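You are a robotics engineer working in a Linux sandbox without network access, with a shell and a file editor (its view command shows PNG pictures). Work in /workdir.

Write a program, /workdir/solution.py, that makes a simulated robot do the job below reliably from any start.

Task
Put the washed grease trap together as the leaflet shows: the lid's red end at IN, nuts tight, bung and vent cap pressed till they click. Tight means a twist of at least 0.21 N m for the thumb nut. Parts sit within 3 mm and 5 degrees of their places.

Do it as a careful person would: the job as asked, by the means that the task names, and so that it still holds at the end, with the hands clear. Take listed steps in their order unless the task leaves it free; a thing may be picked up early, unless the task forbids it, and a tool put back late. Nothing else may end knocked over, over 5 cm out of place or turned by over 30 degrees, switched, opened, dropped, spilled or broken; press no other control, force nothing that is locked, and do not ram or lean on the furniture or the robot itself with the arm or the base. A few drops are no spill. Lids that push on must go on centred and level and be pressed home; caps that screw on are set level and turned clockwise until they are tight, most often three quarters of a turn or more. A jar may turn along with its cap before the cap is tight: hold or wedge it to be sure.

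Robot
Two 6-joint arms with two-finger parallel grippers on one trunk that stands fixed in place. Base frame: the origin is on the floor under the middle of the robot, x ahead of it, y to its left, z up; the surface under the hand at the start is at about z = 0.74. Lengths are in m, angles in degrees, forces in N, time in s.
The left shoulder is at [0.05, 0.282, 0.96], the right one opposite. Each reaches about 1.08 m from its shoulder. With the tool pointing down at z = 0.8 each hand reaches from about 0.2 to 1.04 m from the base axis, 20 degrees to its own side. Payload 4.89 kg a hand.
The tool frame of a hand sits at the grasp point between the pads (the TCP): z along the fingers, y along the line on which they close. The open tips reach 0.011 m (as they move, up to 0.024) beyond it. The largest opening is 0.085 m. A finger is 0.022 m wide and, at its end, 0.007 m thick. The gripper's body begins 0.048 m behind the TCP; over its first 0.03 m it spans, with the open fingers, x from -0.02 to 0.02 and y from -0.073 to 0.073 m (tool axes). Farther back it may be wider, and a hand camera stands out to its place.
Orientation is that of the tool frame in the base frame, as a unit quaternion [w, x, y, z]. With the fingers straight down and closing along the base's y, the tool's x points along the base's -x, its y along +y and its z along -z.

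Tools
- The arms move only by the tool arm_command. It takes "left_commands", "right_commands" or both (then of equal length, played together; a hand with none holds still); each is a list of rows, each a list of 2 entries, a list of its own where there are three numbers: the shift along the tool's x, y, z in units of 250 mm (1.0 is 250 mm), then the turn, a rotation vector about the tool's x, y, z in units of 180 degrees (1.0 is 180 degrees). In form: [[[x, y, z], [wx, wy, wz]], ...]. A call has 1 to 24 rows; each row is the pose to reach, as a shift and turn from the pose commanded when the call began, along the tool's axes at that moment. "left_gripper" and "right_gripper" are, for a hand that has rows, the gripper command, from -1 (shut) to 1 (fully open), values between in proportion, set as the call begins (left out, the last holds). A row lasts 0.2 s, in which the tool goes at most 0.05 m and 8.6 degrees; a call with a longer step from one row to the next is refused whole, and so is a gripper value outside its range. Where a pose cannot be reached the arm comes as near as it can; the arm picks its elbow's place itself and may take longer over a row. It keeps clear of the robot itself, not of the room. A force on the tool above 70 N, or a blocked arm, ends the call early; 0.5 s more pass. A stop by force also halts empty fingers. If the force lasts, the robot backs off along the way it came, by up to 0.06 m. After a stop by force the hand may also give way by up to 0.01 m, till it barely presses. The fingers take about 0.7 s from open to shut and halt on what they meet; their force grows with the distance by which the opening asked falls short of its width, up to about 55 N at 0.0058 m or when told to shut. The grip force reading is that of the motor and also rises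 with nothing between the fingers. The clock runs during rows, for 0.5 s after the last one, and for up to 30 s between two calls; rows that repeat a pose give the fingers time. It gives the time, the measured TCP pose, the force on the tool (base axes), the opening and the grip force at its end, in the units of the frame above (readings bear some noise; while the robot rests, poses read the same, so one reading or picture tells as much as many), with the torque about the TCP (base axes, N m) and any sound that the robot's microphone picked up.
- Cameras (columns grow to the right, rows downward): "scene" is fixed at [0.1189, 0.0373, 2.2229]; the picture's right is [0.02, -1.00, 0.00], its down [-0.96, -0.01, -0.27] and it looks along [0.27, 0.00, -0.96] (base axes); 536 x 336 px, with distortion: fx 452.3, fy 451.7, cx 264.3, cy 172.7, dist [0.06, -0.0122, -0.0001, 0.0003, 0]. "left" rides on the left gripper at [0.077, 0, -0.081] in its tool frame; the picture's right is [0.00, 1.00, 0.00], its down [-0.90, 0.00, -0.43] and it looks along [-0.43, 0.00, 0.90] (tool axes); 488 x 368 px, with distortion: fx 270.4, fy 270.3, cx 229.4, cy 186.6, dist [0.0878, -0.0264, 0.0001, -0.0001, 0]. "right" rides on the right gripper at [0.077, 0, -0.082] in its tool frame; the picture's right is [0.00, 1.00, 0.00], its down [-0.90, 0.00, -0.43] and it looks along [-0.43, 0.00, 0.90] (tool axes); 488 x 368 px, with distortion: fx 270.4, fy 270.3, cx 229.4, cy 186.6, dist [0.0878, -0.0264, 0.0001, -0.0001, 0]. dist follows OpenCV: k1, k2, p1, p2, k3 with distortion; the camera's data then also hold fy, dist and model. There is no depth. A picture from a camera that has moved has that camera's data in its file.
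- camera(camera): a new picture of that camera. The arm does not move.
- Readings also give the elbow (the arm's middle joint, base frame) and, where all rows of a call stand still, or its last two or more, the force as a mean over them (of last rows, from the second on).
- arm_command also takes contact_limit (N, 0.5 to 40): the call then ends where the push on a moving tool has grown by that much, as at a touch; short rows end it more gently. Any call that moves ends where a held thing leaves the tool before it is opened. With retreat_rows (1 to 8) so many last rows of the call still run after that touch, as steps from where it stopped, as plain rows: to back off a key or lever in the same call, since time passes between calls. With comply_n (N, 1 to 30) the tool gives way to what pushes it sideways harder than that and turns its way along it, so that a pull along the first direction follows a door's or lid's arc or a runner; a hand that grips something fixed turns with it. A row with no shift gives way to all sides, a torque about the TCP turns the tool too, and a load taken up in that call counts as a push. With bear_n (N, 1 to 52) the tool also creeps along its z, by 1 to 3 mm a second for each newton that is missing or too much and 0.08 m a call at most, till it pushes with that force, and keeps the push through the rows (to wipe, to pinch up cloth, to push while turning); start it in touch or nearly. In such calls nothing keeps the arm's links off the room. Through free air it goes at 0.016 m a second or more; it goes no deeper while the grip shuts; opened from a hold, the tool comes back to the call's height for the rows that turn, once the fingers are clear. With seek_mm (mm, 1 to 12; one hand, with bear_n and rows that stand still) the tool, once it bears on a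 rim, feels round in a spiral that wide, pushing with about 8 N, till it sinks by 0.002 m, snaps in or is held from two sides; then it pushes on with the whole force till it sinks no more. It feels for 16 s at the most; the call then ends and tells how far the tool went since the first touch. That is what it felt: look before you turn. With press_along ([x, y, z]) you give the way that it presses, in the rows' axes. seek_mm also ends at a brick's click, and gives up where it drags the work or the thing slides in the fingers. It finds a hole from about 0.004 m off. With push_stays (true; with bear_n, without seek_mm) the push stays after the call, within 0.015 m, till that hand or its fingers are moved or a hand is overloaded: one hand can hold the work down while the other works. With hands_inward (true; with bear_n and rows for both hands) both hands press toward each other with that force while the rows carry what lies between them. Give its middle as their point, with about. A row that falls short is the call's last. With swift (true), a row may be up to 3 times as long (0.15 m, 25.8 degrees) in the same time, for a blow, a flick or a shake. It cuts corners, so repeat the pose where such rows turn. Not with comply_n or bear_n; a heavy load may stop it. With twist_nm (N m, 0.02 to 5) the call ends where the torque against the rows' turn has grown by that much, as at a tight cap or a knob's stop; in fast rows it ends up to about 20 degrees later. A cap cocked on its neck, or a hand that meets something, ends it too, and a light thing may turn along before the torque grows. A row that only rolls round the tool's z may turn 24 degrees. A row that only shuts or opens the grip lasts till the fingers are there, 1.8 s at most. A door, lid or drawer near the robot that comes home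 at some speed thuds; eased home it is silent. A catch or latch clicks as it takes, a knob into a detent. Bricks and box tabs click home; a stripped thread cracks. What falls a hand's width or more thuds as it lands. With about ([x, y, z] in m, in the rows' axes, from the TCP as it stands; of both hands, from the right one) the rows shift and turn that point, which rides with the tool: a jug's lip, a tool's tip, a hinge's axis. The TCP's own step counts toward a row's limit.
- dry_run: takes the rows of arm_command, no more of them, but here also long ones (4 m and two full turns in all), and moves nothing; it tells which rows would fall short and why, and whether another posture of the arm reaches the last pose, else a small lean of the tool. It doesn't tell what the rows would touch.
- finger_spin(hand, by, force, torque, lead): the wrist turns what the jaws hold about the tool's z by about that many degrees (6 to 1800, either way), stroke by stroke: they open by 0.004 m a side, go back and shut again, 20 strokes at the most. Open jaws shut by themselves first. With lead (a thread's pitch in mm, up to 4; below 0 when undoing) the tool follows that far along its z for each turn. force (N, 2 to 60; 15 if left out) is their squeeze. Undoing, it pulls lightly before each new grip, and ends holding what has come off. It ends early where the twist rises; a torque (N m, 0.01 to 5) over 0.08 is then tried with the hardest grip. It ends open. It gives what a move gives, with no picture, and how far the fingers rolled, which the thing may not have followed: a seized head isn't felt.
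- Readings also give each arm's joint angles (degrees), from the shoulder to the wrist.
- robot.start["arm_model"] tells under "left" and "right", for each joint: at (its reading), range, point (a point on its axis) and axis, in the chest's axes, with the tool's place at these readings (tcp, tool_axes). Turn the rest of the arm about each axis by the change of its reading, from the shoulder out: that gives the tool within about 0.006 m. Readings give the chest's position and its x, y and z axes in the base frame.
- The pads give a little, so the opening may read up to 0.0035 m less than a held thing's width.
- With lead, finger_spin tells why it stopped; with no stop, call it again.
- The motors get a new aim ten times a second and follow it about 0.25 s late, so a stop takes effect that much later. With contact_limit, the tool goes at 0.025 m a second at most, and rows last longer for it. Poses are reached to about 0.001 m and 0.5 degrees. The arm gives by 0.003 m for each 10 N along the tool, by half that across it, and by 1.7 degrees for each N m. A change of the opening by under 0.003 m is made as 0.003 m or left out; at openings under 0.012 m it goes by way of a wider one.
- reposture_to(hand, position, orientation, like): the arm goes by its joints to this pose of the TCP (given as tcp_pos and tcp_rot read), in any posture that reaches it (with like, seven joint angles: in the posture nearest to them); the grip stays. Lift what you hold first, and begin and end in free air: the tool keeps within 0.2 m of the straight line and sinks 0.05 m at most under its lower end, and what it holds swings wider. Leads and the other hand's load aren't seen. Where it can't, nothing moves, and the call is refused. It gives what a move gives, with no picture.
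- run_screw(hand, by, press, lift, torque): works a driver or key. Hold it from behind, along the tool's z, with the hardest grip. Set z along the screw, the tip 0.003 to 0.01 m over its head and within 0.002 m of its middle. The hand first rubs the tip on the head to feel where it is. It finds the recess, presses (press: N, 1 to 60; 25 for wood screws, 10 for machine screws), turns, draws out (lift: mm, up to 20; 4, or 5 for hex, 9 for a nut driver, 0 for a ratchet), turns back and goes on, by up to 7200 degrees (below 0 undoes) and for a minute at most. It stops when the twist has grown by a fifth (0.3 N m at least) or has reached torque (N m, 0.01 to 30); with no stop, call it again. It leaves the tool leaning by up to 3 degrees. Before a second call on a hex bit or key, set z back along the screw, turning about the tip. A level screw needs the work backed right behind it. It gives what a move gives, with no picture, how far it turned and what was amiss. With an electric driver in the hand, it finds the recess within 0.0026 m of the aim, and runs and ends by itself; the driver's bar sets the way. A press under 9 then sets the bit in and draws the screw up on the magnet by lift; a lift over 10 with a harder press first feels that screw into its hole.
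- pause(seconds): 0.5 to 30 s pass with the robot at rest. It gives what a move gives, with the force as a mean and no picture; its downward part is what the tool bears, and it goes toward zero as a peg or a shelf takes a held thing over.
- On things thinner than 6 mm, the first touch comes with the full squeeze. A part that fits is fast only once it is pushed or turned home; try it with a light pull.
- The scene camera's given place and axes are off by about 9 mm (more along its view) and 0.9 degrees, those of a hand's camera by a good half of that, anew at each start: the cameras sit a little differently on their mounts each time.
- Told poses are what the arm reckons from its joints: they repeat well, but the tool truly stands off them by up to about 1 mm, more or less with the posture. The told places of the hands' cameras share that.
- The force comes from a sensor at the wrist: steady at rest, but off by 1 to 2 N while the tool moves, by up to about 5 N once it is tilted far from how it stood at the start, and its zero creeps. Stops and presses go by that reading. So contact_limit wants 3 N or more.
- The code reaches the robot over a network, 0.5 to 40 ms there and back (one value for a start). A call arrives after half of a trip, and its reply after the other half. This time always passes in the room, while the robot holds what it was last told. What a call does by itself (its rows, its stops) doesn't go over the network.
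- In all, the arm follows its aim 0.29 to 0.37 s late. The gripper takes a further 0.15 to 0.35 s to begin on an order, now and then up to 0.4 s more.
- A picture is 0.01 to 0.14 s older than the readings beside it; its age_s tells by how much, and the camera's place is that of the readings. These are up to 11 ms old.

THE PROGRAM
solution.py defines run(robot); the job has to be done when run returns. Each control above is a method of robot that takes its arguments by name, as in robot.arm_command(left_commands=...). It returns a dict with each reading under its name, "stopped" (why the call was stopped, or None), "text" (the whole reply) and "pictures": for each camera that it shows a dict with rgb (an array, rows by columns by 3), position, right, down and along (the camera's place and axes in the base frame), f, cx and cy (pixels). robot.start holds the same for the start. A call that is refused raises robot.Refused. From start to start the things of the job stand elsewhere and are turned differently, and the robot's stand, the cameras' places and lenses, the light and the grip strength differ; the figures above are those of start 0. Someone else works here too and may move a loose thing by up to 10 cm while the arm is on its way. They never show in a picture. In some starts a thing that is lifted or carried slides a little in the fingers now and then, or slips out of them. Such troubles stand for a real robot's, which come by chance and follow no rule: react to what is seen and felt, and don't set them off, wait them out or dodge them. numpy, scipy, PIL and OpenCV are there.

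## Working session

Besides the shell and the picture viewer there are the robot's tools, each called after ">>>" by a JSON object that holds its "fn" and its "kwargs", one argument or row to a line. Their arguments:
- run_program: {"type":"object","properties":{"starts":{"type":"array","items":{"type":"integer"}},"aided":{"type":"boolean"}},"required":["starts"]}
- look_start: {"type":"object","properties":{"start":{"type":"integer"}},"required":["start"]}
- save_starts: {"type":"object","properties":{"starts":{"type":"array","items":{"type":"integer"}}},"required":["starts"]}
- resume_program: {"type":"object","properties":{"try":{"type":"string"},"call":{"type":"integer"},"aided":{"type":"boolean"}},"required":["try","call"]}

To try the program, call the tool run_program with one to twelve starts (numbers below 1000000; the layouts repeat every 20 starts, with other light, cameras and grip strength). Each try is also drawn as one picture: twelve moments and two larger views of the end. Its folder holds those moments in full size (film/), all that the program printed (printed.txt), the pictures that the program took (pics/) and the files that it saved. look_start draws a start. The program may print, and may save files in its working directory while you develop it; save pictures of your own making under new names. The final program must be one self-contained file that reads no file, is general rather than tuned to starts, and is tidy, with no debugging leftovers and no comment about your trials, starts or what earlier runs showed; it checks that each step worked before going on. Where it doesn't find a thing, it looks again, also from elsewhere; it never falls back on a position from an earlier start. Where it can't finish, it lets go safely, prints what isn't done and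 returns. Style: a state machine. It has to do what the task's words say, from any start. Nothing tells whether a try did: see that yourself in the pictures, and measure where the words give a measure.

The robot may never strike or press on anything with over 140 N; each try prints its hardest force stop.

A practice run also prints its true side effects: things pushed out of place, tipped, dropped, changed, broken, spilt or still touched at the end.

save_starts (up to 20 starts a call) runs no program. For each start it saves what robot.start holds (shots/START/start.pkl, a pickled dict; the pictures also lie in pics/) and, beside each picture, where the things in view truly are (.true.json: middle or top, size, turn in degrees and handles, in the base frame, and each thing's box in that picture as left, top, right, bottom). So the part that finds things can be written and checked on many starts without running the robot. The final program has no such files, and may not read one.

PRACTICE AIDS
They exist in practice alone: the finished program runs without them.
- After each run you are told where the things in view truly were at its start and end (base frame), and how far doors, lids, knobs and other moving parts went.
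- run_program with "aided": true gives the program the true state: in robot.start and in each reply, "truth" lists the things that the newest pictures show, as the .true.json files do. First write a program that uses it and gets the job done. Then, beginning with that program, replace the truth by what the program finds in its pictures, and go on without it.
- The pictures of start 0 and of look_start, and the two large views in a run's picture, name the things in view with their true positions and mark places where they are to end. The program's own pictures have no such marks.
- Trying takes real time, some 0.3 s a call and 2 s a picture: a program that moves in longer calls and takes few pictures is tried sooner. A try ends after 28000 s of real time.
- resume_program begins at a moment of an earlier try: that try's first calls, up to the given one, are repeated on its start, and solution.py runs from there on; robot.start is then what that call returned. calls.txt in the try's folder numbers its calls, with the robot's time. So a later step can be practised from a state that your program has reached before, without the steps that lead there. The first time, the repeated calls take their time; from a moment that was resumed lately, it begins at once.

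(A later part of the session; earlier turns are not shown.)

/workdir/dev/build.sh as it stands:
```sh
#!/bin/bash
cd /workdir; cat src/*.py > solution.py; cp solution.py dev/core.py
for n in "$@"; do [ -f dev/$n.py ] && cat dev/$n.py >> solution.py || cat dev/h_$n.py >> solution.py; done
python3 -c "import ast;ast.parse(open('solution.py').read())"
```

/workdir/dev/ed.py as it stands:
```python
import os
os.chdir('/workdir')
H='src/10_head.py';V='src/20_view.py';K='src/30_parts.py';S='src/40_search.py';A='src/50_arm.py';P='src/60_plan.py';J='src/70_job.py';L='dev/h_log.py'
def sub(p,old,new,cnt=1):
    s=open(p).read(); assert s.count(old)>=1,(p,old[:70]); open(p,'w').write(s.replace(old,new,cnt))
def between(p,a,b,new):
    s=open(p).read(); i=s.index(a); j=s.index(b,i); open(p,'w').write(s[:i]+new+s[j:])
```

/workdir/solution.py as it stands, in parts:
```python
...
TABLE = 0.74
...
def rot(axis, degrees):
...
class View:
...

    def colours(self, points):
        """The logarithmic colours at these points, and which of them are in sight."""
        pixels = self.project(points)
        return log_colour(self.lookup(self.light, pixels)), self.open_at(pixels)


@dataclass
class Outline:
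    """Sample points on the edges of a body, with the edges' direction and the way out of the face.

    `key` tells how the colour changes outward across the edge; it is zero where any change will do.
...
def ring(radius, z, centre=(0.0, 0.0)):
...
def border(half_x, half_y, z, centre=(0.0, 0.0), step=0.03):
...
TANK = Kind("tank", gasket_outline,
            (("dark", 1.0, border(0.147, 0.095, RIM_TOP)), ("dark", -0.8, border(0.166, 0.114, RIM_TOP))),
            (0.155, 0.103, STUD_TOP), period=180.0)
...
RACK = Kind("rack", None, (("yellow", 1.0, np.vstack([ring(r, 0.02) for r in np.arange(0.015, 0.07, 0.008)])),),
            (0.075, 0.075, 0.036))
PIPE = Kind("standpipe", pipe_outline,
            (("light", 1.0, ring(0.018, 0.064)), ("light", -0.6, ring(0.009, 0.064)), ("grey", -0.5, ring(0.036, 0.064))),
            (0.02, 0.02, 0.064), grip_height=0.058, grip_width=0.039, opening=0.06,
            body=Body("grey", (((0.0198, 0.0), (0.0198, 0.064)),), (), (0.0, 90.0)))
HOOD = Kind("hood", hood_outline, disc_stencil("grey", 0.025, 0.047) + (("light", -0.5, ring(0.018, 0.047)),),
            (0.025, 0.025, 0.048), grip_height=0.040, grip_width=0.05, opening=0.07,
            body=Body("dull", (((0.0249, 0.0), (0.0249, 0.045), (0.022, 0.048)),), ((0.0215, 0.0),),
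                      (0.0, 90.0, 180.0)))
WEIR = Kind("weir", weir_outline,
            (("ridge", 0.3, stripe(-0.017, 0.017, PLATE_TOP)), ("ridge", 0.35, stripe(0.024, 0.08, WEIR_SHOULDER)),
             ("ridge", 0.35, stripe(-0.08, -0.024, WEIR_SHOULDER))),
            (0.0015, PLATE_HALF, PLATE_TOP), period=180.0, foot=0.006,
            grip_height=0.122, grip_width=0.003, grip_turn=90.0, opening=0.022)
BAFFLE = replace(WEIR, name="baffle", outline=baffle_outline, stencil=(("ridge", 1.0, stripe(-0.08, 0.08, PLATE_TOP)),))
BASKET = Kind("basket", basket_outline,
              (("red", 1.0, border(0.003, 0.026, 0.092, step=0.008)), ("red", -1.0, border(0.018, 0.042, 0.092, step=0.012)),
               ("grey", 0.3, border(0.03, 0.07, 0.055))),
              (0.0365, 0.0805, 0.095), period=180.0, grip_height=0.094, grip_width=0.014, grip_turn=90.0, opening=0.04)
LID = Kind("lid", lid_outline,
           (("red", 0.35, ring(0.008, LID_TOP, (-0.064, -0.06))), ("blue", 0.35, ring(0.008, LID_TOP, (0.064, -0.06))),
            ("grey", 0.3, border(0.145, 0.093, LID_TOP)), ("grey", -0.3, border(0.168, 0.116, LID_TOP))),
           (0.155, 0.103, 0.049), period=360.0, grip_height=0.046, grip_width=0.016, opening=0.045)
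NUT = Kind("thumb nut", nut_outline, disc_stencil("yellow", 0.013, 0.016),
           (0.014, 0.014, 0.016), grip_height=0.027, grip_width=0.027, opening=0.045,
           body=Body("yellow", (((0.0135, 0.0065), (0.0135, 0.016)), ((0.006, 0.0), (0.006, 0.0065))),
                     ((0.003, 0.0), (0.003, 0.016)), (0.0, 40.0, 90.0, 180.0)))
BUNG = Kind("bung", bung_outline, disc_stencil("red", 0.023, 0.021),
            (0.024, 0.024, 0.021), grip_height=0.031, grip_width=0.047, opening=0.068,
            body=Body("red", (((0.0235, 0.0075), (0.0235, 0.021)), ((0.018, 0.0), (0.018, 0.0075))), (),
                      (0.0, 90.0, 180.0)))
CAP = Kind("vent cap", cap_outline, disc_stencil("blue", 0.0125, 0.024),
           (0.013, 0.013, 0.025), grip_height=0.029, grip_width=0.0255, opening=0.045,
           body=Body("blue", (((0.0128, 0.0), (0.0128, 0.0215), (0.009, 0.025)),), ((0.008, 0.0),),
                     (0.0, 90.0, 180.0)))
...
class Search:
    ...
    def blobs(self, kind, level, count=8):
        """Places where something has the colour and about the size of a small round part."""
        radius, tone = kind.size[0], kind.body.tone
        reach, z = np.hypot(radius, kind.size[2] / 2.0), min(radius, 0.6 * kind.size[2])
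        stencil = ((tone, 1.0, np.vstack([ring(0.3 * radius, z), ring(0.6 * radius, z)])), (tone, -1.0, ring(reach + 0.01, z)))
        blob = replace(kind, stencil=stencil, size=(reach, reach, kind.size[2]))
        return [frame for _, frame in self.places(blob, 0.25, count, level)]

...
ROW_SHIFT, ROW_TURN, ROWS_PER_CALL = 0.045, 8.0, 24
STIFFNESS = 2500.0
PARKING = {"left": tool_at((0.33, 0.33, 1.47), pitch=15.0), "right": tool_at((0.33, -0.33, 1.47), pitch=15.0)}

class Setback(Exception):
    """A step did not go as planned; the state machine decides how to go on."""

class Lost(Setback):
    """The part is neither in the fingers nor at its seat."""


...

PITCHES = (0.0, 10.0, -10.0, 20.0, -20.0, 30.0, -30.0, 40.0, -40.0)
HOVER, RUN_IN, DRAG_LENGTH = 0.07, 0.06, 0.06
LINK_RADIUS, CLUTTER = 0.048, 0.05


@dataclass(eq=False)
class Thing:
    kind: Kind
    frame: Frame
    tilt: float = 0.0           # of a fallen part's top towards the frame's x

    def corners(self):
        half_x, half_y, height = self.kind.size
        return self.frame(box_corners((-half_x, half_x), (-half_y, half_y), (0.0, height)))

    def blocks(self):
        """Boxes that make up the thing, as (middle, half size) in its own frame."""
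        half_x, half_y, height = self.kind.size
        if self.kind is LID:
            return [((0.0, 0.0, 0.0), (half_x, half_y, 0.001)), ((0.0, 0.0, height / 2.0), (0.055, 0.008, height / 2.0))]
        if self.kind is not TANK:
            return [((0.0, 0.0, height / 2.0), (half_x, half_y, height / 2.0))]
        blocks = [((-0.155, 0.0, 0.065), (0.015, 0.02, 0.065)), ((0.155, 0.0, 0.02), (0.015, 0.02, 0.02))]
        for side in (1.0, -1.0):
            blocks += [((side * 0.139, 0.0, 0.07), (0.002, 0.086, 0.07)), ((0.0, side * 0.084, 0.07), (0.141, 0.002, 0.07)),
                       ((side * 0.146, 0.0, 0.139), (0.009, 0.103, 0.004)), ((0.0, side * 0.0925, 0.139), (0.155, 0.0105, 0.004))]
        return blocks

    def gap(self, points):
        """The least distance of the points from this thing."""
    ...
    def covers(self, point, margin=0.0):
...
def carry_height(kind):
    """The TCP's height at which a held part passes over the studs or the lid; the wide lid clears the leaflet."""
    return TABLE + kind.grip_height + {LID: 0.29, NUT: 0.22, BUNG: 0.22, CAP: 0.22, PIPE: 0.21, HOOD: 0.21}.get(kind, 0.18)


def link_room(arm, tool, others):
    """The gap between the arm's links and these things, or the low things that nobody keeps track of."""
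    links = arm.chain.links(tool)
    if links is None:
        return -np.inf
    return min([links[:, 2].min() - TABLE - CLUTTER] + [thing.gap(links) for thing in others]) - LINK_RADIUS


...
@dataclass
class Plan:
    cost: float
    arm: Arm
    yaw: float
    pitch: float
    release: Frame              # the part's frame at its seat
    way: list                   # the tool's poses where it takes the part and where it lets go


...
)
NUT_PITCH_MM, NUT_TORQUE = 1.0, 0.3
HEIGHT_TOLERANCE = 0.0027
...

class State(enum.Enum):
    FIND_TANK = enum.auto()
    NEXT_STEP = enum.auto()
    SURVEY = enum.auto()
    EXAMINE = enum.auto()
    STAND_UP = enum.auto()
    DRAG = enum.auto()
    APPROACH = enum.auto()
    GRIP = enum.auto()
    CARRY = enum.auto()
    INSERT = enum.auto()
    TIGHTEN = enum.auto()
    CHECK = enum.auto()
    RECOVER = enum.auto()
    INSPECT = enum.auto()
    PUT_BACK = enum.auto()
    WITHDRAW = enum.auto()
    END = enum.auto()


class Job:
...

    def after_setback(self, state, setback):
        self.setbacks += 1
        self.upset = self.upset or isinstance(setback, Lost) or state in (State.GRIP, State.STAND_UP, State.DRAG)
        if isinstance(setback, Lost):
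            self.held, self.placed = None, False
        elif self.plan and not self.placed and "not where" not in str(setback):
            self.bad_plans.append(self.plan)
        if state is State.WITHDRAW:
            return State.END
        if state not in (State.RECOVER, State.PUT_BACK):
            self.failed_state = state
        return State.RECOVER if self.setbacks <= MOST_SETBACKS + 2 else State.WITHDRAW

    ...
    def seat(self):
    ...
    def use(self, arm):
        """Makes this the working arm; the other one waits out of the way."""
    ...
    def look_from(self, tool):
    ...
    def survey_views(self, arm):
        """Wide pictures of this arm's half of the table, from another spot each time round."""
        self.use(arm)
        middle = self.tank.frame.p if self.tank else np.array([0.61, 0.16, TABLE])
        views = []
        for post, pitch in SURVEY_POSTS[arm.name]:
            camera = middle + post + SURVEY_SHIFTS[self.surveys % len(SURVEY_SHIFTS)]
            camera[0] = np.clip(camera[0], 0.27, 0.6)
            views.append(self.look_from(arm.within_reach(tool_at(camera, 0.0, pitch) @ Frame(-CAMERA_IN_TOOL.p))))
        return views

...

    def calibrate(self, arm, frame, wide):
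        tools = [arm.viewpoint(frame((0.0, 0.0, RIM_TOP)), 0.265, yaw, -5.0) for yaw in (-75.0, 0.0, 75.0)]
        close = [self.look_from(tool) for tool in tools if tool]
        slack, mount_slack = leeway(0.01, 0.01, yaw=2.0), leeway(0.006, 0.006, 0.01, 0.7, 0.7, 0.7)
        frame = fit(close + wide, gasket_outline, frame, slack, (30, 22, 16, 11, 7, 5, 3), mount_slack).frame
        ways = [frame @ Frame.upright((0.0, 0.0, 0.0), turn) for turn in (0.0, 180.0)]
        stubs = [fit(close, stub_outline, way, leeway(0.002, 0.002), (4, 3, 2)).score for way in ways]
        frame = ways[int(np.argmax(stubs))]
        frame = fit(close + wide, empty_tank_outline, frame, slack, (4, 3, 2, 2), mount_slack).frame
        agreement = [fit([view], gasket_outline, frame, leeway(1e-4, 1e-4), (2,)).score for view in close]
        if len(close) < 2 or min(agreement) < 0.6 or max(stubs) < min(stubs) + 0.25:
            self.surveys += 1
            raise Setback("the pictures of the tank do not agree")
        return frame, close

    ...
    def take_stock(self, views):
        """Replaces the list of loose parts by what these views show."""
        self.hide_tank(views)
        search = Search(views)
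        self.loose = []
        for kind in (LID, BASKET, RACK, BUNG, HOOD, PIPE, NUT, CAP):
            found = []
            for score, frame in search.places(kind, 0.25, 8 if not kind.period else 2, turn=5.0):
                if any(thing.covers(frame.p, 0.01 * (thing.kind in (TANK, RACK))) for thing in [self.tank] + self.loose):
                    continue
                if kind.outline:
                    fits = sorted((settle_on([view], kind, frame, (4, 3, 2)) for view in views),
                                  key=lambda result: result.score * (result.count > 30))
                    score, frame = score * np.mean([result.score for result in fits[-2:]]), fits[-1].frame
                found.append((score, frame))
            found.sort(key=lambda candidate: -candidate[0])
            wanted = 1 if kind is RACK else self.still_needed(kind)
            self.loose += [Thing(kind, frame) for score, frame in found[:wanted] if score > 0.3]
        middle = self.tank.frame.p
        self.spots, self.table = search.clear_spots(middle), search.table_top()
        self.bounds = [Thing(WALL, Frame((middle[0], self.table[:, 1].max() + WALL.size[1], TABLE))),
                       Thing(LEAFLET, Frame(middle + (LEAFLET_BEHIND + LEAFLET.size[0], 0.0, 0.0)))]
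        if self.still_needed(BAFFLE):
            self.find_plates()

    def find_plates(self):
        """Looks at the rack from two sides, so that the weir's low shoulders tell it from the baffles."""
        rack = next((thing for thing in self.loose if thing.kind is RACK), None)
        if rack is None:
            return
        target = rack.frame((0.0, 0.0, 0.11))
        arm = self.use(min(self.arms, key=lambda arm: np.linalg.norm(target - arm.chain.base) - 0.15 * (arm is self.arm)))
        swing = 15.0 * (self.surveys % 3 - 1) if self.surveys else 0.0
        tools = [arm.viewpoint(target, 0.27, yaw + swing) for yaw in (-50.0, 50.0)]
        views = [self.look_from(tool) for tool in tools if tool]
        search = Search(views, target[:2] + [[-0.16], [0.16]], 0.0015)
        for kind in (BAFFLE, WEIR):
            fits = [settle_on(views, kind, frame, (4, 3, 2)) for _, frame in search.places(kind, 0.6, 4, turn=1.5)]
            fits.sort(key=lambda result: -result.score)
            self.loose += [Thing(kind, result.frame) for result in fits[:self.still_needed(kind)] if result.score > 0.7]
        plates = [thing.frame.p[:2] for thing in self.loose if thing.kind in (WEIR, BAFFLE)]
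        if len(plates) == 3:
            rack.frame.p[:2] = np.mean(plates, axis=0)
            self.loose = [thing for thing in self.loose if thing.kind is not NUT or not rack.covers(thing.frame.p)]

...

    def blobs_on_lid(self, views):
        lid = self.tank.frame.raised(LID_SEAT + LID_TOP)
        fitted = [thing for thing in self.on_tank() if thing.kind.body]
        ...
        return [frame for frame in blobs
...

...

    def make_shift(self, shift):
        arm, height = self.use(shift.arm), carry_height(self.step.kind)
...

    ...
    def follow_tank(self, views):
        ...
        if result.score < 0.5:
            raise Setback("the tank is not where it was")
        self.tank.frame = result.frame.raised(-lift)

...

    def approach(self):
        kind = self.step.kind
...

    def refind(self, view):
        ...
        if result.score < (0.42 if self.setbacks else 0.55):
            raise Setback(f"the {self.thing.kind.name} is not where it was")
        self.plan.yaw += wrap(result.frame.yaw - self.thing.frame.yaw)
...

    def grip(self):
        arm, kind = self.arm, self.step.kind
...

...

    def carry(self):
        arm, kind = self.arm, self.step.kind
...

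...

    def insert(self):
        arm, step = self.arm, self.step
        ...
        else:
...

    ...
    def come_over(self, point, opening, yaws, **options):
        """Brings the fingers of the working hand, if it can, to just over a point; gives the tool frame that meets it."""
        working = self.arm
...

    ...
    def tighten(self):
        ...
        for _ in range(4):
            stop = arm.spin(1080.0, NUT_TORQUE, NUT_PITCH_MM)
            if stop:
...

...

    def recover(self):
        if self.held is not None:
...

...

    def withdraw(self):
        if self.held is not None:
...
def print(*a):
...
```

View /workdir/dev/a.png

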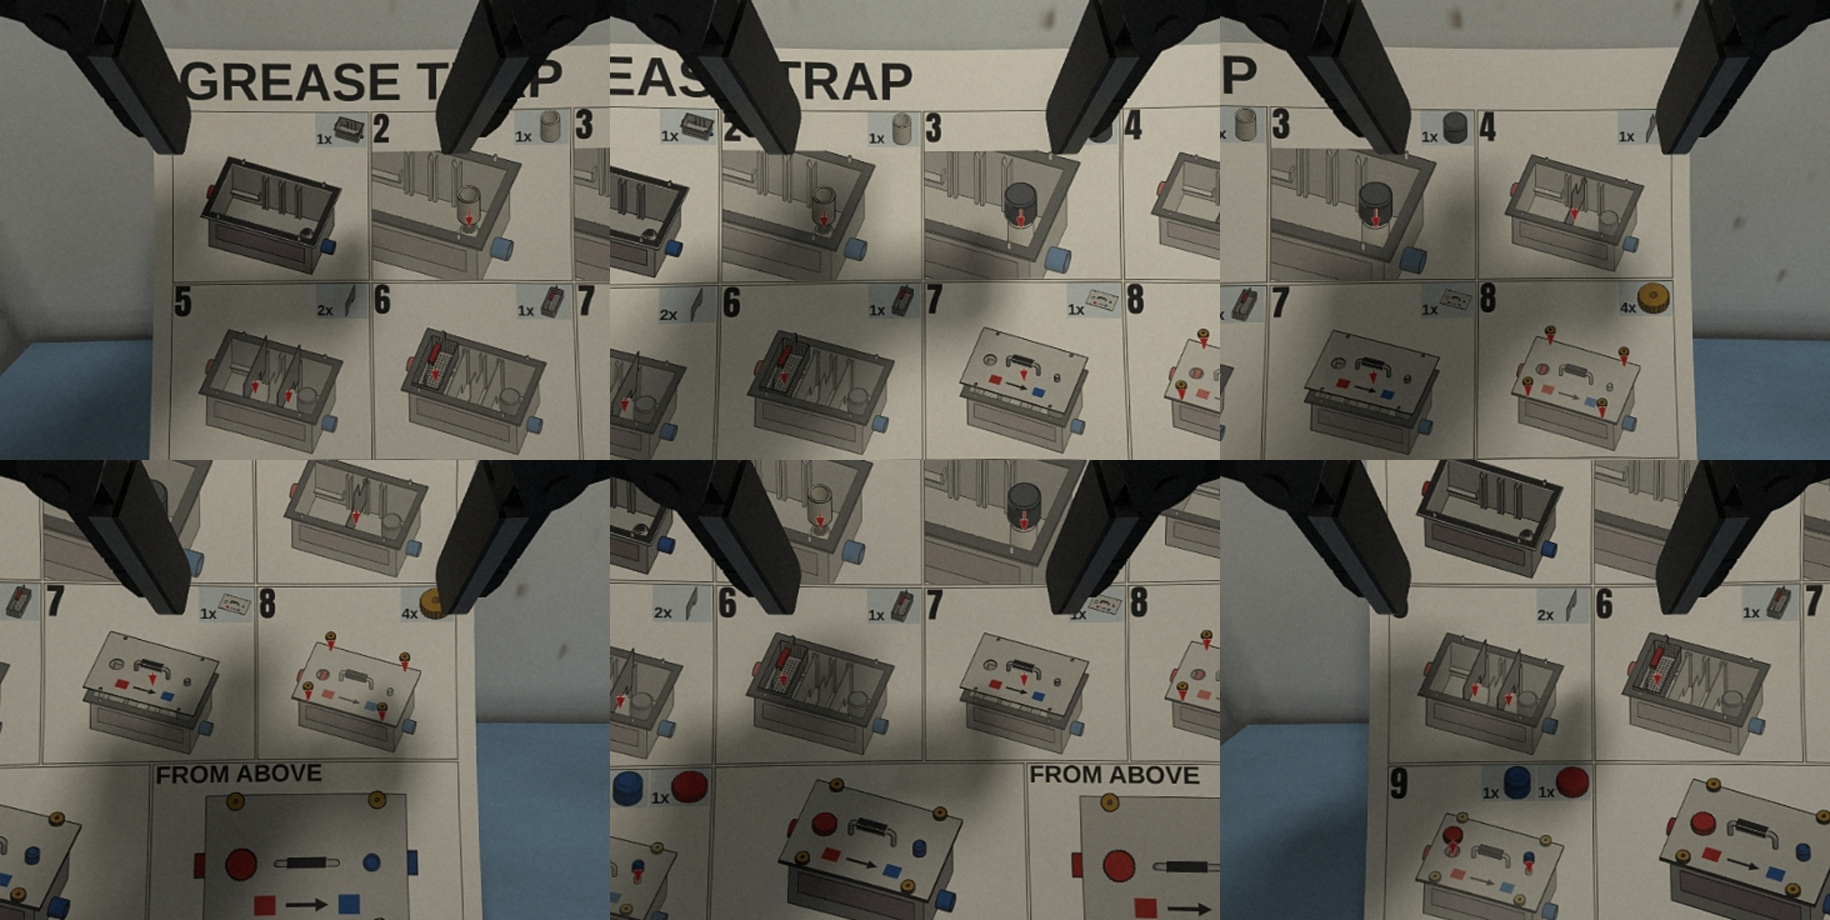

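```bash
cd /workdir; cp -r src /workdir/dev/src_032; cat > /tmp/e.py <<'EOF'
from ed import *
between(V,'\n    def colours(self','\n\n@dataclass\nclass Outline','')
sub(K,'''            (("light", 1.0, ring(0.018, 0.064)), ("light", -0.6, ring(0.009, 0.064)), ("grey", -0.5, ring(0.036, 0.064))),
''','''            (("light", 1.0, ring(0.018, 0.064)), ("light", -0.6, ring(0.009, 0.064)),
             ("grey", -0.5, ring(0.036, 0.064))),
''')
sub(K,'''              (("red", 1.0, border(0.003, 0.026, 0.092, step=0.008)), ("red", -1.0, border(0.018, 0.042, 0.092, step=0.012)),
               ("grey", 0.3, border(0.03, 0.07, 0.055))),
''','''              (("red", 1.0, border(0.003, 0.026, 0.092, step=0.008)),
               ("red", -1.0, border(0.018, 0.042, 0.092, step=0.012)), ("grey", 0.3, border(0.03, 0.07, 0.055))),
''')
sub(S,'''        stencil = ((tone, 1.0, np.vstack([ring(0.3 * radius, z), ring(0.6 * radius, z)])), (tone, -1.0, ring(reach + 0.01, z)))
''','''        core = np.vstack([ring(0.3 * radius, z), ring(0.6 * radius, z)])
        stencil = ((tone, 1.0, core), (tone, -1.0, ring(reach + 0.01, z)))
''')
between(P,'        if self.kind is LID:','        if self.kind is not TANK','''        if self.kind is LID:
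            return [((0.0, 0.0, 0.0), (half_x, half_y, 0.001)),
                    ((0.0, 0.0, height / 2.0), (0.055, 0.008, height / 2.0))]
''')
between(P,'            blocks += [((side','        return blocks','''            blocks += [((side * 0.139, 0.0, 0.07), (0.002, 0.086, 0.07)),
                       ((0.0, side * 0.084, 0.07), (0.141, 0.002, 0.07)),
                       ((side * 0.146, 0.0, 0.139), (0.009, 0.103, 0.004)),
                       ((0.0, side * 0.0925, 0.139), (0.155, 0.0105, 0.004))]
''')
between(P,'    return TABLE + kind.grip_height + {LID','\n\ndef link_room','''    lift = {LID: 0.29, NUT: 0.22, BUNG: 0.22, CAP: 0.22, PIPE: 0.21, HOOD: 0.21}.get(kind, 0.18)
    return TABLE + kind.grip_height + lift
''')
between(P,'PITCHES = (','\n\n@dataclass(eq=False)\nclass Thing','''PITCHES = (0.0, 10.0, -10.0, 20.0, -20.0, 30.0, -30.0, 40.0, -40.0)
HOVER = 0.07                    # how high over its grip the hand takes a close look at a part
RUN_IN = 0.06                   # the last stretch of a slanting approach, along the fingers
DRAG_LENGTH = 0.06
LINK_RADIUS = 0.048
CLUTTER = 0.05                  # the height of the other things on the table
''')
sub(P,'''class Thing:
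    kind: Kind''','''class Thing:
    """A part or an obstacle at its place."""
    kind: Kind''')
sub(P,'''class Plan:
    cost''','''class Plan:
    """A way to take a part off the table and to put it at its seat."""
    cost''')
sub(A,'''STIFFNESS = 2500.0
''','''STIFFNESS = 2500.0              # newtons for each metre that the tool is sent into what it bears on
''')
sub(A,'''class Lost(Setback):''','''class Moved(Setback):
    """A thing is no longer where it was seen."""


class Lost(Setback):''')
between(J,'NUT_PITCH_MM, NUT_TORQUE','\n\nclass State','''NUT_PITCH_MM, NUT_TORQUE_NM = 1.0, 0.3
HEIGHT_TOLERANCE = 0.0027
HEADROOM = 0.02                 # between a held part and the rim that it is about to pass
TRAVEL = 1.0                    # the TCP's height at which an empty hand passes over everything
RESEAT_TURN = 17.0              # a part that has not clicked is lifted and set on again, turned by this much
LEAFLET_BEHIND = 0.19           # the least room between the tank's middle and the leaflet
MOST_SETBACKS, MOST_LEADS, MOST_SHIFTS = 8, 4, 8

# Wide pictures: the camera's place and pitch, from the tank or, until that is found, from the middle of the workplace.
WORKPLACE = np.array([0.61, 0.16, TABLE])
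SURVEY_POSTS = {"left": (((-0.09, 0.1, 0.59), 0.0), ((-0.19, 0.1, 0.62), -15.0)),
                "right": (((-0.19, -0.32, 0.62), -15.0), ((-0.09, -0.32, 0.59), 0.0))}
SURVEY_SHIFTS = ((0.0, 0.0, 0.0), (-0.02, 0.1, 0.0), (-0.02, -0.1, 0.0), (0.1, 0.0, -0.03))
# Places at the tank's foot that its rim hides from above.
UNDER_RIM = ((0.18, 0.05), (0.18, -0.05), (-0.18, 0.05), (-0.18, -0.05),
             *itertools.product((-0.08, 0.08), (-0.125, 0.125)))
# How far a held part may have slid down in the fingers.
SLIDES = (0.0, 0.005, 0.01, 0.015)
# How near to its seat a loose fit has to come before it is let go.
SEATED = {HOOD: 0.012, WEIR: 0.018, BAFFLE: 0.018, BASKET: 0.012, LID: 0.005}
# Places around the aim that are tried when a part does not drop in.
PROBE_RINGS = ((0.0, (0,)), (0.0014, (0, 180, 90, 270)), (0.0028, (0, 180, 45, 225, 135, 315, 90, 270)),
               (0.0045, (0, 180)))
PROBE_PATTERN = [radius * rot("z", angle)[:, 0] for radius, angles in PROBE_RINGS for angle in angles]
''')
sub(J,'NUT_TORQUE, NUT_PITCH_MM)','NUT_TORQUE_NM, NUT_PITCH_MM)')
sub(J,'else np.array([0.61, 0.16, TABLE])','else WORKPLACE')
sub(J,'''and "not where" not in str(setback):''','''and not isinstance(setback, Moved):''')
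sub(J,'raise Setback("the tank is not where it was")','raise Moved("the tank is not where it was")')
sub(J,'raise Setback(f"the {self.thing.kind.name} is not where it was")','raise Moved(f"the {self.thing.kind.name} is not where it was")')
sub(J,'''                if any(thing.covers(frame.p, 0.01 * (thing.kind in (TANK, RACK))) for thing in [self.tank] + self.loose):
                    continue
''','''                known = [self.tank] + self.loose
                if any(thing.covers(frame.p, 0.01 * (thing.kind in (TANK, RACK))) for thing in known):
                    continue
''')
sub(J,'''        arm = self.use(min(self.arms, key=lambda arm: np.linalg.norm(target - arm.chain.base) - 0.15 * (arm is self.arm)))
''','''        distances = [np.linalg.norm(target - arm.chain.base) - 0.15 * (arm is self.arm) for arm in self.arms]
        arm = self.use(self.arms[int(np.argmin(distances))])
''')
sub(J,'''"""Brings the fingers of the working hand, if it can, to just over a point; gives the tool frame that meets it."""''','''"""Brings a hand, the working one if it can, to just over a point; gives the tool frame that meets it."""''')
sub(J,'''    def calibrate(self, arm, frame, wide):
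''','''    def calibrate(self, arm, frame, wide):
        """Fits the tank and this camera's mount to pictures from three sides; the stub tells OUT from IN."""
''')
sub(J,'''        close = [self.look_from(tool) for tool in tools if tool]
        slack''','''        close = [self.look_from(tool) for tool in tools if tool]
        if len(close) < 2:
            raise Setback("the tank is out of reach")
        slack''')
sub(J,'if len(close) < 2 or min(agreement)','if min(agreement)')
for name,doc in (
 ('after_setback(self, state, setback)','Notes what the setback means for the part in work, and gives the state that deals with it.'),
 ('blobs_on_lid(self, views)','Places on the lid where a small part may have landed.'),
 ('make_shift(self, shift)','Takes a small part along the fingers, and sets it down by feel at its new place.'),
 ('approach(self)','Brings a hand over the next part and takes a close look at it.'),
 ('grip(self)','Lowers the open fingers around the part, makes sure that it is still there and shuts them.'),
 ('carry(self)','Brings the part over its seat, and measures both it and the tank there.'),
 ('insert(self)','Finds the way in by feel, lowers the part until it bears and lets go.'),
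 ('recover(self)','Goes on with a part that is still held, or gets the hand clear and looks again.'),
 ('withdraw(self)','Sets down whatever is still held and takes both hands away.')):
    sub(J,f'    def {name}:\n',f'    def {name}:\n        """{doc}"""\n')
EOF
dev/py /tmp/e.py; dev/build.sh; awk 'length>120{print FILENAME":"FNR": "length}' solution.py; python3 /tmp/u.py; wc solution.py; cat > /tmp/t.py <<'EOF'
from t9 import *
print(np.round(np.array(PROBE_PATTERN)[:6]*1e3,1).tolist(),len(PROBE_PATTERN))
EOF
dev/py /tmp/t.py; dev/py t9.py 2 9; diff <(cat dev/src_032/*.py) solution.py | grep -c '^[<>]'; grep -n "open(\|pickle\|truth\|import" solution.py
```

```text
['_', '__add__', '__call__', '__getitem__', '__init__', '__matmul__', 'approach', 'carry', 'check', 'drag', 'examine', 'find_tank', 'grip', 'inspect', 'next_step', 'put_back', 'recover', 'stand_up', 'survey', 'tighten', 'withdraw']
lid_outline {'eye'}
  2068  11565 101666 solution.py
[[0.0, 0.0, 0.0], [1.4, 0.0, 0.0], [-1.4, 0.0, 0.0], [0.0, 1.4, 0.0], [-0.0, -1.4, 0.0], [2.8, 0.0, 0.0]] 15
2 pipe:l(6)X[0.28, -0.17]alt0(6) hood:l(6)X[0.29, -0.31]alt-10(18) weir:r(7) ffle:r(8) ffle:r(5) sket:r(12) lid:l(8)  nut:l(2)  nut:l(2)  nut:r(3)X[0.28, 0.17]alt0(5)  nut:r(3)X[0.22, 0.21]alt-10(16) bung:r(8)  cap:l(7)X[0.23, -0.15]alt0(10) 17s
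9 pipe:l(4) hood:l(4) weir:r20(34) ffle:r10(22) ffle:r30(32) sket:l10(34) lid:l(9)  nut:l(2)  nut:l(3)  nut:l10(10)  nut:l(5) bung:l(8)  cap:r(8) 33s
95
8:import enum
9:import functools
10:import itertools
11:from dataclasses import dataclass, replace
13:import cv2
14:import numpy as np
15:from scipy import ndimage
16:from scipy.optimize import minimize
17:from scipy.spatial.transform import Rotation
```

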